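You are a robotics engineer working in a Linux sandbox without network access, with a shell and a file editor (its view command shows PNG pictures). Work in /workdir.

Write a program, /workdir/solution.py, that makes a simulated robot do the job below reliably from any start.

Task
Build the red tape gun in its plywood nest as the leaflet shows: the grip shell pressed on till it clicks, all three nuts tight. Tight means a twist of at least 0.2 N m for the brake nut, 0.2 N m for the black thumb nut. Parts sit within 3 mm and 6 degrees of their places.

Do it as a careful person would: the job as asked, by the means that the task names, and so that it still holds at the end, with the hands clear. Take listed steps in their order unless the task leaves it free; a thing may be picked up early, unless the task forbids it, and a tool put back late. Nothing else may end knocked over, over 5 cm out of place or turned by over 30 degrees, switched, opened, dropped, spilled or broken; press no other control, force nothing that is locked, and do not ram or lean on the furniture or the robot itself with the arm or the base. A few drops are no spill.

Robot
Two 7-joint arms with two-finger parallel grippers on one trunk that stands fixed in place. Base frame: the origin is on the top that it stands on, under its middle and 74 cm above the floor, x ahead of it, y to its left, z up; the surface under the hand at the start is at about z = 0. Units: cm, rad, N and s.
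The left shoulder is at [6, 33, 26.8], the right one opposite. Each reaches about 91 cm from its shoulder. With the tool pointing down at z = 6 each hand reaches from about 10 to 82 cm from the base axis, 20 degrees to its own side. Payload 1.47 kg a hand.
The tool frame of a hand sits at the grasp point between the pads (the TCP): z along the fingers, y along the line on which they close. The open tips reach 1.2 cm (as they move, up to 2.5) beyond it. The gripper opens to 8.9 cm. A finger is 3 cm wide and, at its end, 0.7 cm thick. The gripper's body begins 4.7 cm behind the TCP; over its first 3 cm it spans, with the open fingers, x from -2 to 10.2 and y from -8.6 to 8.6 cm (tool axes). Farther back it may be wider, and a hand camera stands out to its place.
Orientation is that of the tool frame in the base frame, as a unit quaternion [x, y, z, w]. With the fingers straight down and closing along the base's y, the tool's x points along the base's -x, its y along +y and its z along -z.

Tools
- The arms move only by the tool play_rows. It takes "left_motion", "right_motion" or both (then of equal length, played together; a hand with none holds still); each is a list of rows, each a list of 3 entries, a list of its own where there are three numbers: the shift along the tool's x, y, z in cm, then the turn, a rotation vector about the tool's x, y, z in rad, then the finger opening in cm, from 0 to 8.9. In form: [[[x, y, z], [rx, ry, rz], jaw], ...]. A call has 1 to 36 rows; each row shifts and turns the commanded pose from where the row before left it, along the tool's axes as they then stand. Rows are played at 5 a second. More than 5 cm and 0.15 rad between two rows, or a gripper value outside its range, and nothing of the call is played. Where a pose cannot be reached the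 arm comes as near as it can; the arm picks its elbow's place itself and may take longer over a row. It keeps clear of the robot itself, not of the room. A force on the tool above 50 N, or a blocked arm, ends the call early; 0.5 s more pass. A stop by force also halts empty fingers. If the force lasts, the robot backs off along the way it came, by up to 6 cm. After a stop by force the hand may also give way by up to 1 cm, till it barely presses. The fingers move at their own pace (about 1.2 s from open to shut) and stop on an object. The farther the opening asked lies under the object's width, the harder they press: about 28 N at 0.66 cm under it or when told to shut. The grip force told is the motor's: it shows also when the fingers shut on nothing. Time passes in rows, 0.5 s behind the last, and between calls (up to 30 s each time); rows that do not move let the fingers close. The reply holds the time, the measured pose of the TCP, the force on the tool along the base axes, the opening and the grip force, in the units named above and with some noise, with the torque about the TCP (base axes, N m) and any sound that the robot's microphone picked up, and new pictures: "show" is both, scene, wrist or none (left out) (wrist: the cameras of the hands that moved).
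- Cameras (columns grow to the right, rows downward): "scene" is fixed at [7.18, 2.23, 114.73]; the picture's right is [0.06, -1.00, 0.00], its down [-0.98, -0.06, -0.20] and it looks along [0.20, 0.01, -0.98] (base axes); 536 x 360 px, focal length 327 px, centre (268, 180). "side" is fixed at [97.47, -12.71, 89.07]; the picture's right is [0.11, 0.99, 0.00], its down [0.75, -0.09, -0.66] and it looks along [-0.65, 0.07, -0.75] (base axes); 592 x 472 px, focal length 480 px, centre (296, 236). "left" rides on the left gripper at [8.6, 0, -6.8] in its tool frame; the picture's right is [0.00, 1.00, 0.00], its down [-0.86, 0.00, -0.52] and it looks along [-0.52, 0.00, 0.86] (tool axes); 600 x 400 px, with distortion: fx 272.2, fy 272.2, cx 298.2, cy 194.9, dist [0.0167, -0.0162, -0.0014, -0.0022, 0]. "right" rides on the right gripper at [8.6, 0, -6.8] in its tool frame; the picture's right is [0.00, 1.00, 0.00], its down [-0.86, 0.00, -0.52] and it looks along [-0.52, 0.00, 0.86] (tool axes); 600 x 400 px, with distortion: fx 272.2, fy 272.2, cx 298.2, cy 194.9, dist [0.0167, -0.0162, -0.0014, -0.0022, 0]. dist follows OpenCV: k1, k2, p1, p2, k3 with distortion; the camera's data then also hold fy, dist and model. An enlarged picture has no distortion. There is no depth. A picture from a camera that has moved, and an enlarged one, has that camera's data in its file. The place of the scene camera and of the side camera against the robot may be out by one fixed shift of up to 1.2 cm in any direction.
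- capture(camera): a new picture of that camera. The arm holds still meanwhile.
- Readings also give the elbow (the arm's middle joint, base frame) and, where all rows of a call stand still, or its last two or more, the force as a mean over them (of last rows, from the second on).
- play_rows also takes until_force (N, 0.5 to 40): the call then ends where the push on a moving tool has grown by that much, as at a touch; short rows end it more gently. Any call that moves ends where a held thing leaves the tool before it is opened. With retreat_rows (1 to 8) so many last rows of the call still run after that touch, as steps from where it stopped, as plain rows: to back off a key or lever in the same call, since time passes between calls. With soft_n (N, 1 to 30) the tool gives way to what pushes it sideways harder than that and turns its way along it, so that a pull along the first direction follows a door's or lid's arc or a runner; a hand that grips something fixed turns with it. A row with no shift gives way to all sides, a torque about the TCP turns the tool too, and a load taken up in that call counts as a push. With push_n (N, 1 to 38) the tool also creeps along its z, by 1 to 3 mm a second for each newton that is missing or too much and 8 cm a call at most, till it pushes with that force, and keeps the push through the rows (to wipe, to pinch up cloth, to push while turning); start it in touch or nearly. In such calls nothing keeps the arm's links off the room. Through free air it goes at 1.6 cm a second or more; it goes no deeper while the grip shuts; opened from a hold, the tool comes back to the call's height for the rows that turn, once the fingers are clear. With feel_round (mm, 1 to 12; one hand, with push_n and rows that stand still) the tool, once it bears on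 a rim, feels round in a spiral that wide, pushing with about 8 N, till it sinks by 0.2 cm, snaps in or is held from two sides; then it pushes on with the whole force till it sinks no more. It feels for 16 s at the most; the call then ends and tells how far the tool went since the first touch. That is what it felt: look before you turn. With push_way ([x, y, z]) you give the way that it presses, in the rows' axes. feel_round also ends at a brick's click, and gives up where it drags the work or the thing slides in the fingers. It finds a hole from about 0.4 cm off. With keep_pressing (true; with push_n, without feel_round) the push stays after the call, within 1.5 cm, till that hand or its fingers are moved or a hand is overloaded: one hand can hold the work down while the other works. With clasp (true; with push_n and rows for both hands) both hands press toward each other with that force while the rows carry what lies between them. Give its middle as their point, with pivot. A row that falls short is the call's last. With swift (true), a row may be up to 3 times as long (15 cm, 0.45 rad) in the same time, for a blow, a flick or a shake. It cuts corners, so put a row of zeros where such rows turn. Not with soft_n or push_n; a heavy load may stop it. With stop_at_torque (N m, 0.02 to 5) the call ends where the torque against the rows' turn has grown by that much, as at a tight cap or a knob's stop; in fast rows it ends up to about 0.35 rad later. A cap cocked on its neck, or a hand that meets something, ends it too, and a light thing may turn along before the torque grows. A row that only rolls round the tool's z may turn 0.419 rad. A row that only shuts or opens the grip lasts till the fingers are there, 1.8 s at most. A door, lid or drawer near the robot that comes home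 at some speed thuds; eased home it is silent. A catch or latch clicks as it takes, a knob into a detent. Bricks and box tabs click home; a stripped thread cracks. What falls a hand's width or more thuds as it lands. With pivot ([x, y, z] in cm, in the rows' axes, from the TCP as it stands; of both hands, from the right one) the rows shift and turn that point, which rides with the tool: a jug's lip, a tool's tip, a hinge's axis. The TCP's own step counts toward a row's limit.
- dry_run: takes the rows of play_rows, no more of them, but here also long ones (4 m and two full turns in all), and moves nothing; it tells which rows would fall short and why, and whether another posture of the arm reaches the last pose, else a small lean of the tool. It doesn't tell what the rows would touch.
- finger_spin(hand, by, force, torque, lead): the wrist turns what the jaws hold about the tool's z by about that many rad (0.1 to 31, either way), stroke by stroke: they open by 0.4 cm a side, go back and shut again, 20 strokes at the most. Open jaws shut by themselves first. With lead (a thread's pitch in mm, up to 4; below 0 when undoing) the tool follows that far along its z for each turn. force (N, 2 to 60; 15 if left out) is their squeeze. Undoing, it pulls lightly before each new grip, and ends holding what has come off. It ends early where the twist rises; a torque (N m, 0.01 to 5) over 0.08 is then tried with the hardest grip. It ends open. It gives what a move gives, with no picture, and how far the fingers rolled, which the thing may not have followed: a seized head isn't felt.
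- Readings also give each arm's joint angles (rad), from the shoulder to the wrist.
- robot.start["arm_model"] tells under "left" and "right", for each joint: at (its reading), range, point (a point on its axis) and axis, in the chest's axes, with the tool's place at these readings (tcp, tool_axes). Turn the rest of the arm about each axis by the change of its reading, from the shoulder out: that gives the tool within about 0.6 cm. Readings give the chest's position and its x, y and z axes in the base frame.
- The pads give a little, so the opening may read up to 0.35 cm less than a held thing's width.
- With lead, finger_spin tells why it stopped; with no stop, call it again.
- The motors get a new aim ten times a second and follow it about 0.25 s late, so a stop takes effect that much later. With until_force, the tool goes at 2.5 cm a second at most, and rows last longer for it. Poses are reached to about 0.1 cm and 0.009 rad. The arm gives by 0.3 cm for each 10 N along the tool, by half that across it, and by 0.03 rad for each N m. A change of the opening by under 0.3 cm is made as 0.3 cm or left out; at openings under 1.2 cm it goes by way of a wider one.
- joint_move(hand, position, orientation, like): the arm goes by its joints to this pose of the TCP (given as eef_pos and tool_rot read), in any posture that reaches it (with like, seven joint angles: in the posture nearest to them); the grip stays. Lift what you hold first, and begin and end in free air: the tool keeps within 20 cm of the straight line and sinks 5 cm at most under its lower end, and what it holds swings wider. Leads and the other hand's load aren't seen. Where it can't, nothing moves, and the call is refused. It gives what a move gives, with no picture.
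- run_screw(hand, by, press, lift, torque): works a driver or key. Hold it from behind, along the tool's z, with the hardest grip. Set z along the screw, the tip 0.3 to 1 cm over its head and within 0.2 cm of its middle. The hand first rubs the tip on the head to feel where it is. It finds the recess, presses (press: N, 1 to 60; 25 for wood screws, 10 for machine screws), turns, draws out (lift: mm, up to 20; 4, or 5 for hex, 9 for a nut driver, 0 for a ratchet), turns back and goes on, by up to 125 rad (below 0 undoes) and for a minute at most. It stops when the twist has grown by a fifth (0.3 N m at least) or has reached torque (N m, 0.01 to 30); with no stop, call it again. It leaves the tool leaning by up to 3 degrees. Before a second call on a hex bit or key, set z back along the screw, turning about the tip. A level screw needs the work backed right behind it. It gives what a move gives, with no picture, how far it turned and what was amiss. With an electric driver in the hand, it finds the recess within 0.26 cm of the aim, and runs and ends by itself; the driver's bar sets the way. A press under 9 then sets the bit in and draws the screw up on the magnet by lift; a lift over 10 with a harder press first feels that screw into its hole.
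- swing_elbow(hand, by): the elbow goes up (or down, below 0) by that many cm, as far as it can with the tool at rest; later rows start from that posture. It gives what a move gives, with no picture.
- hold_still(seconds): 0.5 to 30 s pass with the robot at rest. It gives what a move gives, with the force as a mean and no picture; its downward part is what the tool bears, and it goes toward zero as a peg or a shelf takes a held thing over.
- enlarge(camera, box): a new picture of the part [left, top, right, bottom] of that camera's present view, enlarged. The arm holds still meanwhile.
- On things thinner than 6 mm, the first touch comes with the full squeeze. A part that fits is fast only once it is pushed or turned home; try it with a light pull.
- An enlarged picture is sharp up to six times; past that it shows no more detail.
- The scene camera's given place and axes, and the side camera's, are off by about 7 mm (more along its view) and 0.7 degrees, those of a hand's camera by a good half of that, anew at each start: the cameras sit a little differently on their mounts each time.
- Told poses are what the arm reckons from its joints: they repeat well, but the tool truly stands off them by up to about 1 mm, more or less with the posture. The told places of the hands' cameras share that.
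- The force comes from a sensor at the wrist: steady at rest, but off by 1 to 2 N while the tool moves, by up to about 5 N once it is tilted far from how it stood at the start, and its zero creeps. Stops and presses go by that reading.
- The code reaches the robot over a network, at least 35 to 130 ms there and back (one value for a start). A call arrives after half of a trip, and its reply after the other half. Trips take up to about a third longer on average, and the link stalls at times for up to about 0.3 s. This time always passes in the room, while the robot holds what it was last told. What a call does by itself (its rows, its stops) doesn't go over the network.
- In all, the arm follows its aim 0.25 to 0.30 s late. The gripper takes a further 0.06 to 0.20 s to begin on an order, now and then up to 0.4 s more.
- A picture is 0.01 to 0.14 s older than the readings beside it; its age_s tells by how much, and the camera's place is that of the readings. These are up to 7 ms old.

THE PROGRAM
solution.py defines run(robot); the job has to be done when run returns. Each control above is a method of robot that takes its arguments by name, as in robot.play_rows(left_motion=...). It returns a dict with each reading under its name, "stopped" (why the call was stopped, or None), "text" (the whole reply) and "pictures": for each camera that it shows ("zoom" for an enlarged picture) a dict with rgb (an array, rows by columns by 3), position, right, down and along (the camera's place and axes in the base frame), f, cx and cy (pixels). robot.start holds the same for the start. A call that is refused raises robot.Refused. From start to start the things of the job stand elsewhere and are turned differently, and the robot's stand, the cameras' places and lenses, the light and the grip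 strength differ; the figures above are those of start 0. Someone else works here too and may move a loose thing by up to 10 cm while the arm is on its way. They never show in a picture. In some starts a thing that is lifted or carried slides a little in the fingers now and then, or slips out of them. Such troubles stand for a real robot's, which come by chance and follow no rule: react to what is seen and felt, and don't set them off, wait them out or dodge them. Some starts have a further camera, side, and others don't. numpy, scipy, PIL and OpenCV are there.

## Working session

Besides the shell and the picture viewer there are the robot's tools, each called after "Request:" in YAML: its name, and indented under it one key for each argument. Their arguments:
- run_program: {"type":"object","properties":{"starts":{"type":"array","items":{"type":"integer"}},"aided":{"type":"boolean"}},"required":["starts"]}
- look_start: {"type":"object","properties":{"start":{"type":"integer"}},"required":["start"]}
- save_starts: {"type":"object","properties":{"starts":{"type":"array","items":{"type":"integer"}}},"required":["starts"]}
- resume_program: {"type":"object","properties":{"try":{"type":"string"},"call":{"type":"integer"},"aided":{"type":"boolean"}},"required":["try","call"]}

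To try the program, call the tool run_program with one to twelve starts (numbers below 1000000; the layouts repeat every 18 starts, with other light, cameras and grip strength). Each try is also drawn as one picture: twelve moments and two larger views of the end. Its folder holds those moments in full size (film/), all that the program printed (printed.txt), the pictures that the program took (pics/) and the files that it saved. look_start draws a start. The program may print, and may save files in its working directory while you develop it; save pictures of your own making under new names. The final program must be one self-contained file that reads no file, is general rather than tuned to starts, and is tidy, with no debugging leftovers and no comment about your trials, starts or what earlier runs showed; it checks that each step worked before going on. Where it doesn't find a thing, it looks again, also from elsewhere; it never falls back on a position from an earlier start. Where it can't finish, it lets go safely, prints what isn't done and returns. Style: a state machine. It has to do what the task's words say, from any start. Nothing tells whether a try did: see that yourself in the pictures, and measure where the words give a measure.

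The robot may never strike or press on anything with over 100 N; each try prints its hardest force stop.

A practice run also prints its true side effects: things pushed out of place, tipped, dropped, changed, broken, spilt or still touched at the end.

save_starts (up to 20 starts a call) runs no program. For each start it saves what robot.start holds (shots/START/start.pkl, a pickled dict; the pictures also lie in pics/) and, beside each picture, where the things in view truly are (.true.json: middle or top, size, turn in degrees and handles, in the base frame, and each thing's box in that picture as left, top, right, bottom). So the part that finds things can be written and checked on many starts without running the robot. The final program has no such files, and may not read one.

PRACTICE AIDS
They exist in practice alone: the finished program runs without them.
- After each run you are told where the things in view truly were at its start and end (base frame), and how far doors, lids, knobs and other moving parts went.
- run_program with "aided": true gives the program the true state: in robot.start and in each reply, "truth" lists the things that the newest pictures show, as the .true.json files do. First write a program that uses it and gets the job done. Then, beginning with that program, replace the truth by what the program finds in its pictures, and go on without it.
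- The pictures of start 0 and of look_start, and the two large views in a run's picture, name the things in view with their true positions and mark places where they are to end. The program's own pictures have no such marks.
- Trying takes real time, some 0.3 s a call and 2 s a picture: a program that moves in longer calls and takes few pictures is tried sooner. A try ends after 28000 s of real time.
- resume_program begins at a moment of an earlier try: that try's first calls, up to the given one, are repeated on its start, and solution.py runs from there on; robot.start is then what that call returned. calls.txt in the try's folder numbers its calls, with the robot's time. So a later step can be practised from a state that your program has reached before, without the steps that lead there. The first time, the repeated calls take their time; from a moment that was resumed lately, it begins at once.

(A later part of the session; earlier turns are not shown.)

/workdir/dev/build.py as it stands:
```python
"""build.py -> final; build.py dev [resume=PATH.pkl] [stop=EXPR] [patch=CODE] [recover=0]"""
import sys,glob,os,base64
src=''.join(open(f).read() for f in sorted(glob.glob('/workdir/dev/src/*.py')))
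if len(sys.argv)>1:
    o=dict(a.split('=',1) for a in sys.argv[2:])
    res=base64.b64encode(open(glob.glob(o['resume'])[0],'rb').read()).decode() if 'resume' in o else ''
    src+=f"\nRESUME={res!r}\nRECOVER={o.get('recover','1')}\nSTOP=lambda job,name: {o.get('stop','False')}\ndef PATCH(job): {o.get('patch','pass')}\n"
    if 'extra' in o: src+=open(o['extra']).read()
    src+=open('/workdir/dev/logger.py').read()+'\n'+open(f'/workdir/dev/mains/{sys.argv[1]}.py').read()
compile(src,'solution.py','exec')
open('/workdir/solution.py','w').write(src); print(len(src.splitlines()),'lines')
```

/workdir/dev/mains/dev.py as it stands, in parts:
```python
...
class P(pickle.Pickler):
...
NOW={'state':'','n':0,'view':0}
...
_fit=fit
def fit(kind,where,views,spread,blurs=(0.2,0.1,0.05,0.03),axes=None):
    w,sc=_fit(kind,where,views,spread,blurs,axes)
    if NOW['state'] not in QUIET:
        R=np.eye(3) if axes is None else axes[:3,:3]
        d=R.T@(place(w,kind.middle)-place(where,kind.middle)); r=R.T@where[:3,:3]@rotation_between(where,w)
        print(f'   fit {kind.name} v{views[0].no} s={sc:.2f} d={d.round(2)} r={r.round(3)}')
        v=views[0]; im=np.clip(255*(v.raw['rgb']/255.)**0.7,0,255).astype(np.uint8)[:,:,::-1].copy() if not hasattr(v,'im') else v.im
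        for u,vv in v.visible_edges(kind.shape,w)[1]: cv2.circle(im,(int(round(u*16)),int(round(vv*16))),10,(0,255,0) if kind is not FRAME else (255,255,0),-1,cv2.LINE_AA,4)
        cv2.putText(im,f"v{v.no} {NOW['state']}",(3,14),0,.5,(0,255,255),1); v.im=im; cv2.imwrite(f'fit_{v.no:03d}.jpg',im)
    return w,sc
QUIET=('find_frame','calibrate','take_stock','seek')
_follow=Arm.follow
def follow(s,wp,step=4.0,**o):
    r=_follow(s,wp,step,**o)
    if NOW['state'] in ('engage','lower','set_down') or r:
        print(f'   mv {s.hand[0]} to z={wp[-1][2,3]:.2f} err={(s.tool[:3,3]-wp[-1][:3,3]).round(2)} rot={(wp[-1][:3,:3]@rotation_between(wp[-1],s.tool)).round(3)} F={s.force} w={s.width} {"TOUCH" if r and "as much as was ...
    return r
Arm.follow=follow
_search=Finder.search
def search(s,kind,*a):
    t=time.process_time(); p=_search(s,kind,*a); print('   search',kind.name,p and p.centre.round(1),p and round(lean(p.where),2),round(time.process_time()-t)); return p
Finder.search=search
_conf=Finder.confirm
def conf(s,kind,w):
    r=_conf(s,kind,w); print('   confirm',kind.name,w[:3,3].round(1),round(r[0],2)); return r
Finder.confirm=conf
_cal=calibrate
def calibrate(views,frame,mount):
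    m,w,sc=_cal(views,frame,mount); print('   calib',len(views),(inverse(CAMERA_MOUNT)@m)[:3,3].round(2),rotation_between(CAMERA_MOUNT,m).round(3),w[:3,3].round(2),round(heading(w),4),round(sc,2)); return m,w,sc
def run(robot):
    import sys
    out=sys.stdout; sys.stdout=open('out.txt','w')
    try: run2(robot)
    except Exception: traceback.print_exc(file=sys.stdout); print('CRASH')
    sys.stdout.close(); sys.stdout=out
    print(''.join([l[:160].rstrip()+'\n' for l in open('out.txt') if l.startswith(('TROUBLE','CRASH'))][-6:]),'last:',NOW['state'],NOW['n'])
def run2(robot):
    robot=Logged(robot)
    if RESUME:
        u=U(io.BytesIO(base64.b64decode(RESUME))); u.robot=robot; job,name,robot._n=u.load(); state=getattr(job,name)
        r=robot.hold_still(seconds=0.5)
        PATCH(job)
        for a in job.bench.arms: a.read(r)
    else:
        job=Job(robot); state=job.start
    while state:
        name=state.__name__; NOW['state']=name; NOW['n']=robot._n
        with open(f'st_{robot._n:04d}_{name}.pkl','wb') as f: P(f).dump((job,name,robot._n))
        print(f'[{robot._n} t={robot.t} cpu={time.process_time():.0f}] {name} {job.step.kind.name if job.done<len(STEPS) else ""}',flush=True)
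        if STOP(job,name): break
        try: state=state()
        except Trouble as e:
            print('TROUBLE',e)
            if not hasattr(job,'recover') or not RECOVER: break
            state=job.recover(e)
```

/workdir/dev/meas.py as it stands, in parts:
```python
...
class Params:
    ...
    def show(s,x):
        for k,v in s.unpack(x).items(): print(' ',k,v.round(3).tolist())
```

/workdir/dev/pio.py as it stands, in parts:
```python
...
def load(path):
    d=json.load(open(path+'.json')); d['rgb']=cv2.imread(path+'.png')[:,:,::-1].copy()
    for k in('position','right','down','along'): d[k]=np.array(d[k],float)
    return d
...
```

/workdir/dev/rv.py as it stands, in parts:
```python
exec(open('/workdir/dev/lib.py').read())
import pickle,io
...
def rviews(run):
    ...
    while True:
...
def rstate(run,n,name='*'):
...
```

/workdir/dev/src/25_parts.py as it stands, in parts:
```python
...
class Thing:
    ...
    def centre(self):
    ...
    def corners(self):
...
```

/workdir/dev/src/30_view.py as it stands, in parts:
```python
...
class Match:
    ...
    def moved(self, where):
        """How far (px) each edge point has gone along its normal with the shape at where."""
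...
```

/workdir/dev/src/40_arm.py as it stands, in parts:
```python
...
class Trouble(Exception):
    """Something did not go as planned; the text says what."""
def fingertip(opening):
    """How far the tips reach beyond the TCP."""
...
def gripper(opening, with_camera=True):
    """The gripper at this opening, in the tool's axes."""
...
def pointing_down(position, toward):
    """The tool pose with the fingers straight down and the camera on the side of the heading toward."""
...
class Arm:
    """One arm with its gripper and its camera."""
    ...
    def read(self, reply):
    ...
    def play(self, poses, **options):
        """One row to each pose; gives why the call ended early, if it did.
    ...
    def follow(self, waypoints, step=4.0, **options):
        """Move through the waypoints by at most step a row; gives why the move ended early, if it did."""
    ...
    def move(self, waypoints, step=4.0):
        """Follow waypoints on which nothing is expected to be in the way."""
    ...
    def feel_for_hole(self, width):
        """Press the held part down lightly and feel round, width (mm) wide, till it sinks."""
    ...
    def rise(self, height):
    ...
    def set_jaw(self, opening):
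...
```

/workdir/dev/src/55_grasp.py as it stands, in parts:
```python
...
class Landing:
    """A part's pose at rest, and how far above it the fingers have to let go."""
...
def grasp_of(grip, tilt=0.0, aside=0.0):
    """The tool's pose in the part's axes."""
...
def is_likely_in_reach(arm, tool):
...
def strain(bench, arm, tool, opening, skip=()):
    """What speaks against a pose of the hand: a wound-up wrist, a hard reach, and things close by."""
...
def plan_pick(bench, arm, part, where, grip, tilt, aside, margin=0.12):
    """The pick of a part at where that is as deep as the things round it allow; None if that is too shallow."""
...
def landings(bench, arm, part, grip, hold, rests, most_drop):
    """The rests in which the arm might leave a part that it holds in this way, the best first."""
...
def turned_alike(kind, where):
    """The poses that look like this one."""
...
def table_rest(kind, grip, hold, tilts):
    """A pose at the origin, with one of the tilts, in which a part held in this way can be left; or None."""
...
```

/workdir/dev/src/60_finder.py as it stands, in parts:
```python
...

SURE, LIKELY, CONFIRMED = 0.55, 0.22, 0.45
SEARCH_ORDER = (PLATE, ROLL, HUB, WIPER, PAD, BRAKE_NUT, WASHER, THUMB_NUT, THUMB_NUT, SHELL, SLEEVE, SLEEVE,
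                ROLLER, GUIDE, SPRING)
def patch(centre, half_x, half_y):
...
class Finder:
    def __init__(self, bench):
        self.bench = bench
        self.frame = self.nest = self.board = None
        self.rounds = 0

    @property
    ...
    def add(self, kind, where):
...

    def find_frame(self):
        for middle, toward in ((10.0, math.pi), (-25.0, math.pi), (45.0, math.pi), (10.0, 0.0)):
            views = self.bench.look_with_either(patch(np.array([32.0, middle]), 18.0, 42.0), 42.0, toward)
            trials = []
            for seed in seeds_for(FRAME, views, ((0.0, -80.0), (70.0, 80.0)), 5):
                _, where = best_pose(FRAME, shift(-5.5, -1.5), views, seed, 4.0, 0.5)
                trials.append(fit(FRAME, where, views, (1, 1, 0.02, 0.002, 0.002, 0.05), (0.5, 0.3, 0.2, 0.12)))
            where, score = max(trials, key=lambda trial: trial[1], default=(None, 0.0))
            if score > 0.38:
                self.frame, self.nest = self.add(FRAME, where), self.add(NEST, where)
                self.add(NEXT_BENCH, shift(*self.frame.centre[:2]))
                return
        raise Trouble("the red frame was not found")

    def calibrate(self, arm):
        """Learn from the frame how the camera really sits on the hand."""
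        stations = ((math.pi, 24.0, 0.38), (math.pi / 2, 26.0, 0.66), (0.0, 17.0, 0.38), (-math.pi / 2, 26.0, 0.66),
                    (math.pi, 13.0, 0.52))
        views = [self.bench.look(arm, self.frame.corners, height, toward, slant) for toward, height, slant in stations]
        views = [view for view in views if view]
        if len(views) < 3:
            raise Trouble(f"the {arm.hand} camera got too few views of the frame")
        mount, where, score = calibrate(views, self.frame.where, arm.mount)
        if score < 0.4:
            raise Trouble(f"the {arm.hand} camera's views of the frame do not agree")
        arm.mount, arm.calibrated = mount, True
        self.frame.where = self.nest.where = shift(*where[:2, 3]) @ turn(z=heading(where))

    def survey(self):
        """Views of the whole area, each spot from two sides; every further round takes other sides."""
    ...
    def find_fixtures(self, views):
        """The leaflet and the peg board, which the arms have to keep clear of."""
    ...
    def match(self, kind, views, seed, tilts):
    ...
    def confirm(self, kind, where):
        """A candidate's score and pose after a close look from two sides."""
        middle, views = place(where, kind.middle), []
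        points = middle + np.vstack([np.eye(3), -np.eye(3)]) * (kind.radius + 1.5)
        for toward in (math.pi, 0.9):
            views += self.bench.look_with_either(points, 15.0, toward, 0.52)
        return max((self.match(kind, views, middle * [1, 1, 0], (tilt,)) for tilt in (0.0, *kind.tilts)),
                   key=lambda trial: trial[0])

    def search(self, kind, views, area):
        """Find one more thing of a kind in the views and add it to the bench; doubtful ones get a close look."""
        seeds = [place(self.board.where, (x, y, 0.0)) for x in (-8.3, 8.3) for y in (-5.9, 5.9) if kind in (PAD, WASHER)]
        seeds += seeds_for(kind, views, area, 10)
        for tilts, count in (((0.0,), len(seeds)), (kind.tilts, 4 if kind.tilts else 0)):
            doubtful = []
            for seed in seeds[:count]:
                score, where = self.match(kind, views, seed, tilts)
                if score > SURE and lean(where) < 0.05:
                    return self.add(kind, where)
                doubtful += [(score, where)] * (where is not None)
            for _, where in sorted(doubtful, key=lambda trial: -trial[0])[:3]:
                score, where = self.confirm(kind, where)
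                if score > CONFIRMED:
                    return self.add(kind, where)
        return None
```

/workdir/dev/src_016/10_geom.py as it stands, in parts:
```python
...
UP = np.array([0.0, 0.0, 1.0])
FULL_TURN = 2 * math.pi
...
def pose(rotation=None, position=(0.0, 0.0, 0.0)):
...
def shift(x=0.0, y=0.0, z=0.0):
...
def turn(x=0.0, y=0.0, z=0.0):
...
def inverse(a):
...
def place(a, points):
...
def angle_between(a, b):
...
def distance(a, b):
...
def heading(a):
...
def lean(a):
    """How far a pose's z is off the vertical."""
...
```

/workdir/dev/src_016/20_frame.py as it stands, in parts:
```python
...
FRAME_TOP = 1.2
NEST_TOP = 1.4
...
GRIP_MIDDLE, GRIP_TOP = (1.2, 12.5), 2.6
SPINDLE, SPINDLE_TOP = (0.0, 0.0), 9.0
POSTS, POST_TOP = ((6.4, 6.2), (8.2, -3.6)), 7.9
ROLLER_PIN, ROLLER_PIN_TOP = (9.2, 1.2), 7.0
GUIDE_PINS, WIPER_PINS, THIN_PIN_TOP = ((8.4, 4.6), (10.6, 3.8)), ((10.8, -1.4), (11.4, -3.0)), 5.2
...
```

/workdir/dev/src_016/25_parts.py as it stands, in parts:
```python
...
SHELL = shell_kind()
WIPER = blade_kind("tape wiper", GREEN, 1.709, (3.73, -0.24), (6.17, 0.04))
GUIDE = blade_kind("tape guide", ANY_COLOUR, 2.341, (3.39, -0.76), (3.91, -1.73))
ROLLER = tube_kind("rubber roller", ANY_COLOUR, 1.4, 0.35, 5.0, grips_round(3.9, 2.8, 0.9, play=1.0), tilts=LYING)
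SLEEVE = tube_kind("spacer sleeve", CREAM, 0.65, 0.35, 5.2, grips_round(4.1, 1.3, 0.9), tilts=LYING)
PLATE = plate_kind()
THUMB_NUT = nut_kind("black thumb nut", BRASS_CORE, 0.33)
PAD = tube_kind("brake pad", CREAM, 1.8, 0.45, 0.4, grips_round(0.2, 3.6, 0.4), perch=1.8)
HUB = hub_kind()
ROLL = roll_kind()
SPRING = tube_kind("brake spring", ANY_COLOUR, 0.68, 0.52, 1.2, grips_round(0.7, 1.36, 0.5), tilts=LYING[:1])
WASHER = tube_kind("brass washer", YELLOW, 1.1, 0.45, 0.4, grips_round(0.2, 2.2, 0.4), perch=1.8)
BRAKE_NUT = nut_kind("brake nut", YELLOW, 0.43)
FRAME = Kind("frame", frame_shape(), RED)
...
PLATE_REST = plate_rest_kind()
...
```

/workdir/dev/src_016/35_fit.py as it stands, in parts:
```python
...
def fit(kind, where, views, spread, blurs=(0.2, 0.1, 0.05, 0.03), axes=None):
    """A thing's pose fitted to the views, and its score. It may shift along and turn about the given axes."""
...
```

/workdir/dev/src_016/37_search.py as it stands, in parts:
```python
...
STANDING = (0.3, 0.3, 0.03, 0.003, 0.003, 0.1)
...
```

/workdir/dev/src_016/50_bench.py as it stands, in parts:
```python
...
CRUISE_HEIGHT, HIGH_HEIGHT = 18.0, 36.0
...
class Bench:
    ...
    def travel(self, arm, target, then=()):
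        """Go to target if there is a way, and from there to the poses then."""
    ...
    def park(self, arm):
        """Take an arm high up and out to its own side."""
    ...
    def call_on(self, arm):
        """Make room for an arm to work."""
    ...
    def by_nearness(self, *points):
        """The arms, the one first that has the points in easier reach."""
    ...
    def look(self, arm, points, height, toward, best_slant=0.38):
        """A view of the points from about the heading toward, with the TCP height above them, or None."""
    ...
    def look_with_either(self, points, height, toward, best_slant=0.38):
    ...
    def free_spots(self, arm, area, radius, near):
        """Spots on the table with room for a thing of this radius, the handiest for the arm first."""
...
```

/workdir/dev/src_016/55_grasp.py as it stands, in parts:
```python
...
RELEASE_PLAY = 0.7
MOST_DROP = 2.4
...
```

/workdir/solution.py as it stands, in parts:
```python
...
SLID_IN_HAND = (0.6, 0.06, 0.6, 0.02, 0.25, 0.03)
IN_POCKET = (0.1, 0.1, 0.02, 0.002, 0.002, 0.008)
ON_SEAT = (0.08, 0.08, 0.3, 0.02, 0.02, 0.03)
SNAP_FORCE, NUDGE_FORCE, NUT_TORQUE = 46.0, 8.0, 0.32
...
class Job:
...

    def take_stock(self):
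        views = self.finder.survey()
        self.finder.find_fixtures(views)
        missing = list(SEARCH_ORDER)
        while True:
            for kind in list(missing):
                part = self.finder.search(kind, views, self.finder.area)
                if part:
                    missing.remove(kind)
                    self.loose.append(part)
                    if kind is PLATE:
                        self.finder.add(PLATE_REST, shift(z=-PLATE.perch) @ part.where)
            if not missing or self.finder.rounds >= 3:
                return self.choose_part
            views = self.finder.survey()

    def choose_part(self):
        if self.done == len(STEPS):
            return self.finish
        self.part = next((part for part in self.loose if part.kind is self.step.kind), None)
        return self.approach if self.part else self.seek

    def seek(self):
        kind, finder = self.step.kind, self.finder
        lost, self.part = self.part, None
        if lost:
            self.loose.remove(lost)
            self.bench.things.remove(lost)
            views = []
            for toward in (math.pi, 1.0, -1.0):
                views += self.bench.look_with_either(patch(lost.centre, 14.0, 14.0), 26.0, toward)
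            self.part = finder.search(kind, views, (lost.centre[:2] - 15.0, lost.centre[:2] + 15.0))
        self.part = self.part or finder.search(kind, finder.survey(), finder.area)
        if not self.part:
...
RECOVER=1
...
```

```bash
cd /workdir && cat > dev/src/70_job.py <<'EOF'


# ---------------------------------------------------------------- the job, as a state machine

HOVER = 7.0
MOST_TROUBLES, MOST_APPROACHES, MOST_REMEDIES = 8, 14, 3
IN_HAND = (0.12, 0.04, 0.04, 0.008, 0.02, 0.015)
SLID_IN_HAND = (0.6, 0.06, 0.6, 0.02, 0.25, 0.03)
IN_POCKET = (0.1, 0.1, 0.02, 0.002, 0.002, 0.008)
ON_PIN = (0.08, 0.08, 0.3, 0.02, 0.02, 0.15)
SNAP_FORCE, NUDGE_FORCE, NUT_TORQUE = 46.0, 8.0, 0.32
THREAD_LENGTH = 0.55


@dataclass
class Step:
    """A part's seat in the frame's axes and the height of its underside when it first meets the frame.

    straddle is the opening at which the fingertips can press on the part; a nut has a pitch (mm).
    """
    kind: Kind
    seat: np.ndarray
    entry: float
    straddle: float = 0.0
    pitch: float = 0.0

    @property
    def height(self):
        return self.seat[2, 3]

    @property
    def is_fastened(self):
        return self.kind is SHELL or self.pitch > 0.0


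def on_pins(pins, height):
    return shift(*pins[0], height) @ turn(z=math.atan2(*np.subtract(pins[1], pins[0])[::-1]))


STEPS = (
    Step(SHELL, shift(*GRIP_MIDDLE, GRIP_TOP + 0.05), 3.5),
    Step(WIPER, on_pins(WIPER_PINS, NEST_TOP - 0.05), THIN_PIN_TOP),
    Step(GUIDE, on_pins(GUIDE_PINS, FRAME_TOP), THIN_PIN_TOP),
    Step(ROLLER, shift(*ROLLER_PIN, FRAME_TOP), ROLLER_PIN_TOP, 1.2),
    *(Step(SLEEVE, shift(*post, FRAME_TOP), POST_TOP, 0.9) for post in POSTS),
    Step(PLATE, shift(*ROLLER_PIN, 6.4), POST_TOP, 1.5),
    *(Step(THUMB_NUT, shift(*post, 6.7), POST_TOP, pitch=1.0) for post in POSTS),
    Step(PAD, shift(*SPINDLE, FRAME_TOP), SPINDLE_TOP, 1.5),
    Step(HUB, shift(*SPINDLE, 1.6), SPINDLE_TOP, 1.3),
    Step(ROLL, shift(*SPINDLE, 1.75), 4.55),
    Step(SPRING, shift(*SPINDLE, 5.6), SPINDLE_TOP, 1.05),
    Step(WASHER, shift(*SPINDLE, 6.8), SPINDLE_TOP, 1.2),
    Step(BRAKE_NUT, shift(*SPINDLE, 7.2), SPINDLE_TOP, pitch=1.25),
)


def around(thing, margin):
    return np.vstack([thing.corners + margin * way for way in (*np.eye(3), *-np.eye(3))])


class Job:
    """Each state is a method that gives the next state.

    Once:      start, find_frame, calibrate, take_stock
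    Each part: choose_part, (seek), approach, locate, grasp, (set_down), carry, align, engage, lower, let_go,
               inspect, (snap, tighten, loosen, nudge)
    Otherwise: recover, give_up, finish, report
    """

    def __init__(self, robot):
        self.robot, self.bench = robot, Bench(robot)
        self.finder = Finder(self.bench)
        self.loose, self.done, self.doubts = None, 0, []
        self.arm = self.pick = self.landing = self.after_grasp = None
        self.begin_step(None)

    def begin_step(self, part):
        self.part, self.failed_picks = part, []
        self.troubles = self.approaches = self.remedies = 0
        self.is_placed = self.is_fast = False

    @property
    def step(self):
        return STEPS[self.done]

    @property
    def frame(self):
        return self.finder.frame

    @property
    def seat(self):
        return self.frame.where @ self.landing.where

    # ---- getting to know the bench

    def start(self):
        for arm in self.bench.arms:
            arm.follow([shift(-3.0, 0.0, HIGH_HEIGHT - arm.tool[2, 3]) @ arm.tool])
        return self.find_frame

    def find_frame(self):
        self.finder.find_frame(self.troubles)
        return self.calibrate

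    def calibrate(self):
        for arm in self.bench.by_nearness(self.frame.centre):
            if not arm.calibrated:
                self.finder.calibrate(arm, self.troubles)
        return self.take_stock

    def take_stock(self):
        self.loose = self.finder.take_stock()
        return self.choose_part

    # ---- fetching a part

    def choose_part(self):
        if self.done == len(STEPS):
            return self.finish
        self.begin_step(next((part for part in self.loose if part.kind is self.step.kind), None))
        return self.approach if self.part else self.seek

    def seek(self):
        """Look for the part, first round about where it was last."""
        found = self.finder.find_again(self.step.kind, self.part)
        if not found:
            raise Trouble(f"the {self.step.kind.name} was not found")
        self.loose = [found] + [part for part in self.loose if part is not self.part]
        self.part, self.is_placed = found, False
        return self.approach

    def seatings(self, arm, pick):
        rests = turned_alike(self.step.kind, self.frame.where @ self.step.seat) if pick.grip.exact else ()
        return landings(self.bench, arm, self.part, pick.grip, pick.hold, rests, MOST_DROP)

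    def plans(self):
        """Picks, each with its arm and the state to follow it: straight to the seat, or by way of the table."""
        part = self.part
        arms = self.bench.by_nearness(part.centre, self.frame.centre)
        options = functools.lru_cache(maxsize=None)(functools.partial(picks, self.bench, part=part))

        def rests(tilts):
            return lambda _, pick: table_rest(part.kind, pick.grip, pick.hold, tilts) is not None

        stages = ((self.carry, self.seatings, SLOPES[:1]), (self.set_down, rests(STANDING_UP), SLOPES),
                  (self.carry, self.seatings, SLOPES[1:]), (self.set_down, rests(LYING_DOWN), SLOPES))
        for state, suits, choices in stages:
            for slopes, arm in itertools.product(choices, arms):
                untried = (pick for pick in options(arm, slopes=slopes) if not self.has_failed(pick))
                for pick in itertools.islice((pick for pick in untried if suits(arm, pick)), 4):
                    yield arm, pick, state

    def has_failed(self, pick):
        return any(distance(pick.tool, tool) < 0.4 and angle_between(pick.tool, tool) < 0.2
                   for tool in self.failed_picks)

    def approach(self):
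        self.approaches += 1
        if self.approaches > MOST_APPROACHES:
            return self.give_up
        for arm, pick, state in self.plans():
            self.bench.call_on(arm)
            arm.jaw = pick.opening
            if self.bench.travel(arm, shift(z=HOVER) @ pick.tool, [pick.tool]):
                self.arm, self.pick, self.after_grasp, self.is_placed = arm, pick, state, False
                self.part.where = pick.tool @ pick.hold
                return self.locate
        self.failed_picks.clear()
        raise Trouble(f"no hand can take the {self.part.kind.name}")

    def clear_height(self):
        """How far above its grasp the hand's tips are clear of the part."""
        tips = Thing(gripper(round(self.pick.opening, 1)), self.pick.tool).corners[:, 2].min()
        return self.part.corners[:, 2].max() + 1.0 - tips

    def locate(self):
        """Look at the part from the hover and again from just above it: it may have been moved."""
        arm, part = self.arm, self.part
        for is_near in (False, True):
            if is_near:
                arm.move([shift(z=self.clear_height()) @ self.pick.tool])
            view = self.bench.view(arm, around(part, 1.2))
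            where, score = fit(part.kind, part.where, [view], STANDING, (0.3, 0.2, 0.1, 0.05, 0.03))
            if score < 0.5 * part.kind.clarity:
                return self.seek
            part.where, old = where, self.pick
            self.pick = plan_pick(self.bench, arm, part, where, old.grip, old.tilt, old.aside, margin=0.1)
            if not self.pick:
                self.pick = old
                self.failed_picks.append(old.tool)
                return self.approach
        return self.grasp

    def check_grip(self):
        if not self.is_gripping():
            raise Trouble(f"the {self.part.kind.name} is not between the fingers")

    def is_gripping(self):
        return -0.45 < self.arm.width - self.pick.grip.width < 0.25

    def grasp(self):
        arm, part, pick = self.arm, self.part, self.pick
        self.failed_picks.append(pick.tool)
        arm.move([shift(z=self.clear_height() - 0.5) @ pick.tool])
        arm.follow([pick.tool], step=0.4, until_force=5.0)
        missed = place(inverse(arm.tool), pick.tool[:3, 3])
        if np.linalg.norm(missed) > 0.3:
            raise Trouble(f"the fingers met something on their way to the {part.kind.name}")
        pick.hold = shift(missed[0], 0.0, missed[2]) @ pick.hold
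        arm.set_jaw(0.0)
        self.check_grip()
        self.failed_picks.pop()
        arm.load, arm.hold, arm.heard = part, pick.hold, ""
        arm.rise(HOVER)
        return self.after_grasp

    def sight_load(self):
        """See how the part lies in the hand, where it may have slid; gives the view and whether it was seen."""
        self.check_grip()
        arm, part = self.arm, self.part
        view = self.bench.view(arm, np.vstack([around(part, 0.8), part.corners - 2.0 * UP]))
        expected = arm.tool @ self.pick.hold
        where, score = fit(part.kind, expected, [view], IN_HAND, (0.12, 0.07, 0.04, 0.025), arm.tool)
        slid, better = fit(part.kind, expected, [view], SLID_IN_HAND, (0.4, 0.25, 0.12, 0.07, 0.04, 0.025), arm.tool)
        is_seen = max(score, better) > 0.4 * part.kind.clarity
        if is_seen and better > score + 0.08:
            where, self.pick.hold = slid, inverse(arm.tool) @ slid
        if is_seen:
            arm.hold, part.where = inverse(arm.tool) @ where, where
        return view, is_seen

    def release(self):
        self.arm.load = None
        self.arm.set_jaw(self.pick.grip.width + RELEASE_PLAY)
        self.arm.rise(HOVER)

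    def put_aside(self):
        """Leave the part on a free spot of the table, upright if the hold allows it; false if there is no way."""
        bench, arm, part, grip = self.bench, self.arm, self.part, self.pick.grip
        self.sight_load()
        (_, right), (_, left) = self.finder.area
        spots = bench.free_spots(arm, ((14.0, right + 6.0), (58.0, left - 6.0)), part.kind.radius, self.frame.centre)
        for tilts in (STANDING_UP, LYING_DOWN):
            rest = table_rest(part.kind, grip, arm.hold, tilts)
            for spot in spots[:12] if rest is not None else ():
                rests = [shift(*spot) @ turn(z=yaw) @ rest for yaw in np.arange(16) * FULL_TURN / 16]
                for landing in landings(bench, arm, part, grip, arm.hold, rests, MOST_DROP_ON_TABLE)[:2]:
                    tool = shift(z=landing.drop) @ landing.where @ inverse(arm.hold)
                    if bench.travel(arm, shift(z=1.5) @ tool, [tool]):
                        arm.follow([shift(z=-0.1) @ tool], step=0.2, until_force=3.0)
                        self.release()
                        part.where = landing.where
                        return True
        return False

    def set_down(self):
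        """Put the part down, to take it anew."""
        if not self.put_aside():
            raise Trouble(f"there is no free spot for the {self.part.kind.name}")
        return self.approach

    # ---- putting a part on

    def carry(self):
        arm = self.arm
        for landing in self.seatings(arm, self.pick)[:6]:
            tool = landing.where @ inverse(arm.hold)
            hover = shift(z=self.step.entry + 2.0 - self.step.height) @ tool
            if self.bench.travel(arm, hover, [shift(z=landing.drop) @ tool]):
                self.landing = Landing(inverse(self.frame.where) @ landing.where, landing.drop)
                return self.align
        return self.set_down

    def align(self):
        """Bring the part just above its pin, by pictures of both: the frame has play in its pocket."""
        arm, entry = self.arm, self.step.entry
        for gaps in ((1.2, 0.7), (0.3,)):
            close, is_seen = self.sight_load()
            if not is_seen:
                raise Trouble(f"the {self.part.kind.name} does not show as it should in the hand")
            self.finder.follow_frame([close, self.bench.view(arm, self.frame.corners)])
            for gap in gaps:
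                arm.move([shift(z=entry + gap - self.seat[2, 3]) @ self.seat @ inverse(arm.hold)])
        return self.engage

    def sink(self, underside, step, force):
        """Move the part straight toward this height till it meets something; gives the height reached."""
        arm = self.arm
        arm.follow([shift(z=underside - (arm.aim @ arm.hold)[2, 3]) @ arm.aim], step=step, until_force=force)
        self.check_grip()
        return self.part.where[2, 3]

    def engage(self):
        step = self.step
        if self.sink(max(step.height, step.entry - 0.7), 0.15, 3.5) > step.entry - 0.3:
            self.arm.feel_for_hole(3.0)
        self.sight_load()
        if self.part.where[2, 3] > step.entry - 0.3 or lean(self.part.where) > 0.15:
            raise Trouble(f"the {step.kind.name} did not go on")
        return self.lower

    def lower(self):
        """Take the part down as far as the fingers can go; it may catch where a thread ends."""
        step = self.step
        goal = step.height + (THREAD_LENGTH if step.pitch else self.landing.drop)
        for attempt in range(4):
            reached = self.sink(goal, 0.3, 5.0)
            if reached < goal + (0.6 if step.is_fastened else 0.3) or attempt == 3:
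                break
            if attempt == 2:
                self.arm.feel_for_hole(1.5)
            else:
                self.sink(min(step.entry - 0.3, reached + 0.3), 0.3, 5.0)
        return self.let_go

    def let_go(self):
        self.is_placed = True
        self.release()
        return self.inspect

    # ---- checking a part, and making it fast

    def sight_placed(self):
        """Find the part at any height on its pin, from two sides or more; false if it is not there."""
        part, step, seat = self.part, self.step, self.seat
        part.where, toward = seat, heading(self.arm.tool)
        points = np.vstack([around(part, 1.2), part.corners + (step.entry - step.height) * UP])
        views = []
        for sides in ((0.0, 1.6), (-1.6, 0.8)):
            looks = (self.bench.look(self.arm, points, 8.0 + np.ptp(points[:, 2]) / 2, toward + side, 0.66)
                     for side in sides)
            views += filter(None, looks)
            trials = [(0.0, None)]
            for above in np.arange(0.0, step.entry - step.height + 0.1, 0.45):
                where, score = fit(part.kind, shift(z=above) @ seat, views, ON_PIN, (0.2, 0.1, 0.05, 0.03))
                if np.linalg.norm((where - seat)[:2, 3]) < 0.4 and where[2, 3] > seat[2, 3] - 0.3:
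                    trials.append((score * (0.9 if above else 1.0), where))
            score, where = max(trials, key=lambda trial: trial[0])
            if score > 0.45 * part.kind.clarity:
                part.where = where
                return True
        return False

    def inspect(self):
        step = self.step
        if not self.sight_placed() and not self.is_fast:
            return self.seek
        is_home = self.part.where[2, 3] < self.seat[2, 3] + 0.25 and lean(self.part.where) < 0.08
        if is_home and self.is_fast == step.is_fastened:
            return self.next_part
        self.remedies += 1
        if self.remedies > MOST_REMEDIES and self.is_fast:
            self.doubts.append(f"the {step.kind.name} is fast, but seems to sit too high")
            return self.next_part
        if step.pitch:
            return self.give_up if self.remedies > MOST_REMEDIES else self.loosen if self.is_fast else self.tighten
        if self.remedies > MOST_REMEDIES:
            self.remedies = 0
            return self.approach
        return self.snap if step.kind is SHELL else self.nudge

    def go_above(self, tools, opening):
        """Take the hand above the handiest of these poses; gives that pose."""
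        bench, arm = self.bench, self.arm
        arm.jaw = opening
        tools = [tool for tool in tools if is_likely_in_reach(arm, tool)]
        for tool in sorted(tools, key=lambda tool: strain(bench, arm, tool, opening, (self.part,)))[:4]:
            if bench.travel(arm, shift(z=3.0) @ tool, [tool]):
                return tool
        raise Trouble(f"the hand found no way to the {self.part.kind.name}")

    def touch_top(self, along, force):
        """Bring the fingertips down on the part, along from its grip, till they push with this force."""
        part, step = self.part, self.step
        spot = part.kind.grips[0].axes[:2, 3] + (0.0, along)
        top = place(part.where, (*spot, 2 * part.kind.middle[2])) + fingertip(step.straddle) * UP
        ways = [heading(self.seat @ grip.axes) for grip in part.kind.grips if grip.exact]
        tool = self.go_above([pointing_down(top, way) for way in ways], step.straddle)
        self.arm.move([shift(z=0.8) @ tool])
        self.arm.follow([shift(z=self.seat[2, 3] - part.where[2, 3] - 0.2) @ tool], step=0.2, until_force=force)

    def nudge(self):
        self.touch_top(0.0, NUDGE_FORCE)
        self.arm.rise(HOVER)
        return self.inspect

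    def snap(self):
        """Press on the shell ever harder till it clicks: in its middle, or else over one of its studs."""
        arm = self.arm
        self.touch_top((0.0, 3.0, -3.0)[self.remedies - 1], 5.0)
        arm.heard = "" if self.is_fast else arm.heard
        for _ in range(14):
            if "snap" in arm.heard or arm.force[2] > SNAP_FORCE:
                break
            deeper = min(0.3, 0.035 * (SNAP_FORCE + 1.5 - arm.force[2]))
            arm.play([shift(*(0.01 * arm.force[:2]), -deeper) @ arm.aim] * 3)
        self.is_fast = self.is_fast or "snap" in arm.heard
        arm.rise(HOVER)
        return self.inspect

    def straddle_nut(self):
        """Set the open fingers round the nut on its thread; gives the tool's pose."""
        grip = self.part.kind.grips[0]
        tcp = place(self.part.where, grasp_of(grip)[:3, 3]) + 0.15 * UP
        tool = self.go_above([pointing_down(tcp, way) for way in np.arange(12) * FULL_TURN / 12], grip.width + 1.2)
        self.arm.follow([tool], step=0.4, until_force=5.0)
        if distance(self.arm.tool, tool) > 0.4:
            raise Trouble(f"the fingers met something on their way to the {self.part.kind.name}")
        return tool

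    def tighten(self):
        arm, step = self.arm, self.step
        tool = self.straddle_nut()
        lowest = tool[2, 3] + self.seat[2, 3] - self.part.where[2, 3] + 0.2
        for _ in range(5):
            reply = arm.read(self.robot.finger_spin(hand=arm.hand, by=20.0, force=20.0, torque=NUT_TORQUE,
                                                    lead=step.pitch))
            self.is_fast = "rose to the torque" in (reply["stopped"] or "")
            if self.is_fast:
                break
            arm.move([pointing_down((*tool[:2, 3], max(lowest, arm.tool[2, 3])), heading(arm.tool))])
        arm.rise(HOVER)
        return self.inspect

    def loosen(self):
        """Back off a nut that got tight before it was home, so that it can start afresh."""
        self.straddle_nut()
        self.is_fast = False
        self.arm.read(self.robot.finger_spin(hand=self.arm.hand, by=-12.0, force=40.0, lead=-self.step.pitch))
        self.arm.set_jaw(self.arm.jaw)
        self.arm.rise(HOVER)
        return self.inspect

    def next_part(self):
        self.loose.remove(self.part)
        self.part.where = self.seat
        self.done += 1
        return self.choose_part

    # ---- troubles, and the end

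    def after_trouble(self, state, trouble):
        print(f"Trouble in {state.__name__}: {trouble}")
        self.troubles += 1
        if state in (self.give_up, self.finish):
            return self.finish if state == self.give_up else self.report
        if self.troubles > MOST_TROUBLES:
            return self.give_up
        return state if self.loose is None else self.recover

    def recover(self):
        """Lift the hand clear, and go on from what it holds."""
        arm = self.bench.working
        if arm.load and self.is_gripping():
            arm.rise(3.0)
            return self.carry if self.troubles % 2 else self.set_down
        arm.load = None
        arm.set_jaw(max(arm.jaw, self.pick.opening if self.pick else 0.0))
        arm.rise(max(0.0, min(HOVER, CRUISE_HEIGHT - arm.tool[2, 3])))
        return self.inspect if self.is_placed else self.seek

    def give_up(self):
        """Put down what is held, where it does no harm."""
        arm = self.bench.working
        if arm and arm.load:
            arm.follow([shift(z=HOVER) @ arm.tool], step=1.0)
            if not (self.is_gripping() and self.put_aside()):
                arm.follow([shift(z=-arm.load.corners[:, 2].min()) @ arm.tool], step=0.5, until_force=4.0)
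                self.release()
        return self.finish

    def finish(self):
        for arm in self.bench.arms:
            self.bench.park(arm)
        return self.report

    def report(self):
        missing = [step.kind.name for step in STEPS[self.done:]]
        print(f"Not done, still to fit: {', '.join(missing)}." if missing else "The tape gun is built.")
        for doubt in self.doubts:
            print(f"In doubt: {doubt}.")


def run(robot):
    job = Job(robot)
    state = job.start
    while state:
        try:
            state = state()
        except (Trouble, robot.Refused) as trouble:
            state = job.after_trouble(state, trouble)
EOF
python - <<'EOF'
p='/workdir/dev/src/60_finder.py'; s=open(p).read()
def rep(a,b):
    global s
    assert s.count(a)==1,(s.count(a),a)
    s=s.replace(a,b)
rep('''    def find_frame(self):
''','''    def find_frame(self, attempt):
''')
rep('''18.0, 42.0), 42.0, toward)''','''18.0, 42.0), 42.0,
                                                toward + 0.6 * attempt)''')
rep('''    def calibrate(self, arm):''','''    def follow_frame(self, views):
        """Keep up with the frame as it slides in its pocket."""
        last = self.frame.where
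        where, score = fit(FRAME, shift(*last[:2, 3]) @ turn(z=heading(last)), views, IN_POCKET, (0.12, 0.07, 0.04))
        if score > 0.2:
            self.frame.where = where

    def calibrate(self, arm, attempt):''')
rep('''        views = [self.bench.look(arm, self.frame.corners, height, toward, slant) for toward, height, slant in stations]
        views = [view for view in views if view]
''','''        looks = (self.bench.look(arm, self.frame.corners, height, toward + 0.6 * attempt, slant)
                 for toward, height, slant in stations)
        views = list(filter(None, looks))
''')
rep('''        return max((self.match(kind, views, middle * [1, 1, 0], (tilt,)) for tilt in (0.0, *kind.tilts)),
                   key=lambda trial: trial[0])''','''        trials = [(self.match(kind, views, middle * [1, 1, 0], (tilt,)), tilt) for tilt in (0.0, *kind.tilts)]
        return max(trials, key=lambda trial: trial[0][0] * (0.9 if trial[1] else 1.0))[0]''')
s=s.rstrip('\n')+'''

    def take_stock(self):
        """Find the fixtures and the loose parts; gives the parts that were found in up to three surveys."""
        missing, parts = list(SEARCH_ORDER), []
        for _ in range(3):
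            views = self.survey()
            if not self.board:
                self.find_fixtures(views)
            for kind in list(missing):
                part = self.search(kind, views, self.area)
                if part:
                    missing.remove(kind)
                    parts.append(part)
                    if kind is PLATE:
                        self.add(PLATE_REST, shift(z=-PLATE.perch) @ part.where)
            del views
            if not missing:
                break
        return parts

    def find_again(self, kind, lost):
        """Find a part that is not where it was (lost), or was never found; gives None if it does not show."""
        found = None
        if lost in self.bench.things:
            self.bench.things.remove(lost)
        if lost:
            views = []
            for toward in (math.pi, 1.0, -1.0):
                views += self.bench.look_with_either(patch(lost.centre, 14.0, 14.0), 26.0, toward)
            found = self.search(kind, views, (lost.centre[:2] - 15.0, lost.centre[:2] + 15.0))
        return found or self.search(kind, self.survey(), self.area)
'''
rep('''SURE, LIKELY''','''IN_POCKET = (0.1, 0.1, 0.02, 0.002, 0.002, 0.008)
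SURE, LIKELY''')
open(p,'w').write(s)
p='/workdir/dev/src/70_job.py'; s=open(p).read()
rep('''IN_POCKET = (0.1, 0.1, 0.02, 0.002, 0.002, 0.008)
''','')
open(p,'w').write(s)
EOF
```

```text
(no output)
```

```bash
cd /workdir && python - <<'EOF'
def rep(a,b):
    global s
    assert s.count(a)==1,(s.count(a),a)
    s=s.replace(a,b)
p='/workdir/dev/src/60_finder.py'; s=open(p).read()
rep('''        self.rounds = 0
''','''        self.loose, self.rounds = [], 0
''')
rep('''        """Find one more thing of a kind in the views and add it to the bench; doubtful ones get a close look."""
        seeds = [place(self.board.where, (x, y, 0.0)) for x in (-8.3, 8.3) for y in (-5.9, 5.9) if kind in (PAD, WASHER)]
''','''        """The pose of one more part of a kind, or None; what is doubtful in the views gets a close look."""
        pedestals = itertools.product((-8.3, 8.3), (-5.9, 5.9)) if kind in (PAD, WASHER) else ()
        seeds = [place(self.board.where, (x, y, 0.0)) for x, y in pedestals]
''')
rep('''                if score > SURE and lean(where) < 0.05:
                    return self.add(kind, where)''','''                if score > SURE and lean(where) < 0.05:
                    return where''')
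rep('''                if score > CONFIRMED:
                    return self.add(kind, where)''','''                if score > CONFIRMED:
                    return where''')
s=s[:s.index('    def take_stock(self):')]+'''    def missing(self):
        """The kinds of the parts that have not been found yet."""
        known = [thing.kind for thing in self.bench.things]
        return [kind for index, kind in enumerate(SEARCH_ORDER) if SEARCH_ORDER[:index].count(kind) >= known.count(kind)]

    def add_part(self, kind, where):
        self.loose.append(self.add(kind, where))
        if kind is PLATE and where[2, 3] > 0.5:
            self.add(PLATE_REST, shift(z=-PLATE.perch) @ where)
        return self.loose[-1]

    def take_stock(self):
        """Survey the area for the fixtures and for all parts that are still missing."""
        views = self.survey()
        if not self.board:
            self.find_fixtures(views)
        for kind in self.missing():
            where = self.search(kind, views, self.area)
            if where is not None:
                self.add_part(kind, where)

    def find_again(self, part):
        """Find a part that is not where it was: round about there, or else anywhere; false if it does not show."""
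        self.bench.things.remove(part)
        try:
            views = []
            for toward in (math.pi, 1.0, -1.0):
                views += self.bench.look_with_either(patch(part.centre, 14.0, 14.0), 26.0, toward)
            where = self.search(part.kind, views, (part.centre[:2] - 15.0, part.centre[:2] + 15.0))
            if where is None:
                where = self.search(part.kind, self.survey(), self.area)
        finally:
            self.bench.things.append(part)
        if where is not None:
            part.where = where
        return where is not None
'''
open(p,'w').write(s)

p='/workdir/dev/src/70_job.py'; s=open(p).read()
rep('''        self.loose, self.done, self.doubts = None, 0, []''','''        self.is_stocked, self.done, self.doubts = False, 0, []''')
rep('''        self.loose = self.finder.take_stock()
        return self.choose_part''','''        self.finder.take_stock()
        if self.finder.missing() and self.finder.rounds < 3:
            return self.take_stock
        self.is_stocked = True
        return self.choose_part''')
rep('''part for part in self.loose if part.kind is self.step.kind), None))''','''part for part in self.finder.loose if part.kind is self.step.kind), None))''')
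rep(s[s.index('    def seek(self):'):s.index('    def seatings')],'''    def seek(self):
        """Look for a part that is not where it was, or that has not shown yet."""
        finder, kind = self.finder, self.step.kind
        if not self.part:
            finder.take_stock()
            self.part = next((part for part in finder.loose if part.kind is kind), None)
        elif not finder.find_again(self.part):
            raise Trouble(f"the {kind.name} was not found again")
        if not self.part:
            raise Trouble(f"the {kind.name} was not found")
        self.is_placed = False
        return self.approach

''')
rep('''        self.loose.remove(self.part)''','''        self.finder.loose.remove(self.part)''')
rep('''        return state if self.loose is None else self.recover''','''        return self.recover if self.is_stocked else state''')
rep('''            if bench.travel(arm, shift(z=3.0) @ tool, [tool]):
                return tool''','''            above = self.step.entry + 1.5 + fingertip(opening) - tool[2, 3]
            if bench.travel(arm, shift(z=max(2.5, above)) @ tool, [tool]):
                return tool''')
rep('''        self.arm.move([shift(z=0.8) @ tool])
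        self.arm.follow([shift(z=self.seat[2, 3] - part.where[2, 3] - 0.2) @ tool], step=0.2, until_force=force)''',
'''        self.arm.follow([shift(z=self.seat[2, 3] - part.where[2, 3] - 0.2) @ tool], step=0.25, until_force=force)''')
rep('''        arm.load = None
        arm.set_jaw(max(''','''        if arm.load:
            arm.load.where, arm.load = shift(z=-arm.load.corners[:, 2].min()) @ arm.load.where, None
        arm.set_jaw(max(''')
open(p,'w').write(s)

p='/workdir/dev/mains/dev.py'; s=open(p).read()
rep('''        except Trouble as e:
            print('TROUBLE',e)
            if not hasattr(job,'recover') or not RECOVER: break
            state=job.recover(e)''','''        except (Trouble,robot.Refused) as e:
            print('TROUBLE',job.step.kind.name if job.done<len(STEPS) else '',name,str(e)[:110])
            if not RECOVER: break
            state=job.after_trouble(state,e)''')
rep("""print('   search',kind.name,p and p.centre.round(1),p and round(lean(p.where),2),round(time.process_time()-t))""","""print('   search',kind.name,None if p is None else (place(p,kind.middle).round(1),round(lean(p),2)),round(time.process_time()-t))""")
rep("""    w,sc=_fit(kind,where,views,spread,blurs,axes)
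    if NOW['state'] not in QUIET:""","""    w,sc=_fit(kind,where,views,spread,blurs,axes)
    if spread is ON_PIN: NOW.setdefault('pin',[]).append((sc,w,views))
    elif NOW['state'] not in QUIET:""")
rep("""        v=views[0]; im=""","""        overlay(kind,w,views[0])
    return w,sc
def overlay(kind,w,v):
        im=""")
rep("""cv2.imwrite(f'fit_{v.no:03d}.jpg',im)
    return w,sc
""","""cv2.imwrite(f'fit_{v.no:03d}.jpg',im)
_sp=Job.sight_placed
def sp(j):
    NOW['pin']=[]; r=_sp(j); P=NOW.pop('pin'); w=j.part.where
    if P and P[-1][2]:
        overlay(j.part.kind,w,P[-1][2][0]); overlay(j.part.kind,w,P[-1][2][-1])
        print(f"   fit {j.part.kind.name} v{P[-1][2][0].no} s={max([p[0] for p in P if p[1] is w]+[0]):.2f} d={(w-j.seat)[:3,3].round(2)} r=[{lean(w):.3f}] all:",' '.join(f'{p[0]:.2f}@{p[1][2,3]-j.seat[2,3]:.1f}' for p in sorted(P,key=lambda p:-p[0])[:6]))
    return r
Job.sight_placed=sp
_ap=Job.approach
def approach(j):
    r=_ap(j)
    if r==j.locate: p=j.pick; print(f'   pick {j.arm.hand} w={p.grip.width:.2f} tilt={p.tilt:.2f} aside={p.aside:.2f} overlap={p.overlap:.2f} tcp={p.tool[:3,3].round(1)} -> {j.after_grasp.__name__}')
    return r
Job.approach=approach
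_fh=Arm.feel_for_hole
def fh(s,w):
    a=s.tool[:3,3].copy(); _fh(s,w); print('   FEEL moved',(s.tool[:3,3]-a).round(2),'in tool axes',((s.tool[:3,3]-a)@s.tool[:3,:3]).round(2),s._stop)
Arm.feel_for_hole=fh
_rd=Arm.read
def rd(s,reply):
    s._stop=(reply.get('stopped') or '')[:110]; _rd(s,reply)
    if 'fingers rolled' in reply: print('   spin',reply['fingers rolled'],s.tool[:3,3].round(2),s._stop)
    elif NOW['state']=='snap' and s.force[2]>4: print('   press',s.tool[2,3],s.force)
    return reply
Arm.read=rd
""")
rep("('engage','lower','set_down')","('engage','lower','set_down','nudge')")
rep("""if l.startswith(('TROUBLE','CRASH'))][-6:])""","""if l.startswith(('TROUBLE','CRASH','The tape','Not done','In doubt'))][-8:])""")
open(p,'w').write(s)
EOF
python dev/build.py dev; cat > dev/t_plan.py <<'EOF'
exec(open('/workdir/dev/rv.py').read())
import time
def old(run,n,name='*'):
    j=rstate(run,n,name)
    j.__dict__.setdefault('failed_picks',[])
    return j
def show(j,n=4):
    t=time.time()
    for arm,p,st in itertools.islice(j.plans(),n):
        print(f'  {arm.hand} w={p.grip.width:.2f} tilt={p.tilt:.2f} aside={p.aside:.2f} overlap={p.overlap:.2f} slope={math.pi-lean(p.tool):.2f} tcp={p.tool[:3,3].round(1)} head={heading(p.tool):.2f} -> {st.__name__} {time.time()-t:.1f}s')
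if __name__=='__main__':
    for run,n in (('runs/016_start1',426),('runs/016_start3',346)):
        j=old(run,n,'approach'); print(run,j.part.kind.name,j.part.centre); show(j,6)
    for f in sorted(glob.glob('runs/016_start5/st_*_approach.pkl')):
        j=old('runs/016_start5',int(f.split('st_')[1][:4]),'approach'); print(j.part.kind.name); show(j,1)
EOF
python dev/t_plan.py
```

```text
2060 lines
runs/016_start1 black thumb nut [ 47.689 -21.514   0.722]
  right w=2.58 tilt=0.00 aside=-1.00 overlap=1.18 slope=0.00 tcp=[ 48.7 -21.5   2.8] head=-3.13 -> carry 0.8s
  right w=2.58 tilt=0.00 aside=-0.50 overlap=1.18 slope=0.00 tcp=[ 48.2 -21.5   2.8] head=-3.13 -> carry 1.0s
  right w=2.58 tilt=0.00 aside=-1.00 overlap=1.18 slope=0.00 tcp=[ 48.7 -21.8   2.8] head=2.90 -> carry 1.2s
  left w=2.58 tilt=0.00 aside=-1.00 overlap=1.18 slope=0.00 tcp=[ 48.7 -21.5   2.8] head=-3.13 -> carry 2.2s
  left w=2.58 tilt=0.00 aside=-0.50 overlap=1.18 slope=0.00 tcp=[ 48.2 -21.5   2.8] head=-3.13 -> carry 2.4s
  left w=2.58 tilt=-0.00 aside=-1.00 overlap=1.18 slope=0.00 tcp=[ 48.7 -21.2   2.8] head=-2.86 -> carry 2.6s
runs/016_start3 spacer sleeve [51.104  7.882  0.632]
  right w=1.30 tilt=-0.77 aside=0.50 overlap=0.86 slope=0.80 tcp=[48.8  7.8  3. ] head=0.02 -> set_down 0.9s
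  right w=1.30 tilt=-0.77 aside=1.00 overlap=0.86 slope=0.80 tcp=[49.1  7.8  3. ] head=0.02 -> set_down 0.9s
  left w=1.30 tilt=-0.77 aside=0.50 overlap=0.86 slope=0.80 tcp=[48.8  7.8  3. ] head=0.02 -> set_down 1.2s
  left w=1.30 tilt=-0.77 aside=1.00 overlap=0.86 slope=0.80 tcp=[49.1  7.8  3. ] head=0.02 -> set_down 1.2s
  right w=1.30 tilt=-0.57 aside=1.00 overlap=0.92 slope=1.00 tcp=[48.8  7.8  2.7] head=0.02 -> set_down 1.8s
  left w=1.30 tilt=-0.57 aside=1.00 overlap=0.92 slope=1.00 tcp=[48.8  7.8  2.7] head=0.02 -> set_down 2.2s
grip shell
  right w=3.40 tilt=-0.00 aside=0.00 overlap=1.22 slope=0.00 tcp=[ 57.9 -55.4   2.9] head=-0.22 -> carry 0.1s
tape wiper
  right w=1.10 tilt=-0.00 aside=0.00 overlap=2.02 slope=0.00 tcp=[ 9.7 -6.   5.5] head=1.56 -> carry 0.2s
tape guide
  left w=1.10 tilt=-0.00 aside=0.00 overlap=2.02 slope=0.00 tcp=[48.6 25.4  5.5] head=1.13 -> carry 0.2s
rubber roller
  right w=2.80 tilt=-0.00 aside=0.00 overlap=2.02 slope=0.00 tcp=[12.1  5.9  5.5] head=1.57 -> carry 1.3s
spacer sleeve
  right w=1.30 tilt=-0.00 aside=0.00 overlap=2.02 slope=0.00 tcp=[49.4  9.1  6.7] head=1.05 -> carry 1.3s
spacer sleeve
  right w=1.30 tilt=0.00 aside=0.00 overlap=2.02 slope=0.00 tcp=[44.2  8.5  6.7] head=1.05 -> carry 1.3s
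side plate
  right w=5.40 tilt=0.00 aside=0.00 overlap=0.30 slope=0.00 tcp=[ 46.1 -40.9   3.1] head=1.48 -> carry 0.0s
black thumb nut
  right w=2.58 tilt=0.00 aside=0.00 overlap=1.18 slope=0.00 tcp=[ 27.2 -41.5   2.8] head=0.01 -> carry 1.4s
black thumb nut
  right w=2.58 tilt=-0.00 aside=0.00 overlap=1.18 slope=0.00 tcp=[ 33.7 -60.3   2.8] head=-0.46 -> carry 1.0s
brake pad
  right w=3.60 tilt=0.00 aside=0.00 overlap=0.40 slope=0.00 tcp=[29.7 17.9  4. ] head=1.31 -> carry 1.3s
tape hub
  left w=2.20 tilt=0.00 aside=0.00 overlap=0.86 slope=0.00 tcp=[ 21.5 -31.8   5.6] head=-1.57 -> carry 0.7s
tape roll
  right w=1.11 tilt=-0.00 aside=0.00 overlap=1.52 slope=0.00 tcp=[ 14.8 -55.7   5.9] head=-0.52 -> carry 0.3s
brake spring
  right w=1.36 tilt=0.00 aside=0.00 overlap=1.02 slope=0.00 tcp=[23.7  6.   2.7] head=1.57 -> carry 1.5s
brass washer
  right w=2.20 tilt=-0.00 aside=0.00 overlap=0.40 slope=0.00 tcp=[29.9  6.   4. ] head=1.31 -> carry 1.4s
brake nut
  right w=2.58 tilt=-0.00 aside=0.00 overlap=1.18 slope=0.00 tcp=[ 44.8 -57.6   2.7] head=-0.20 -> carry 0.9s
```

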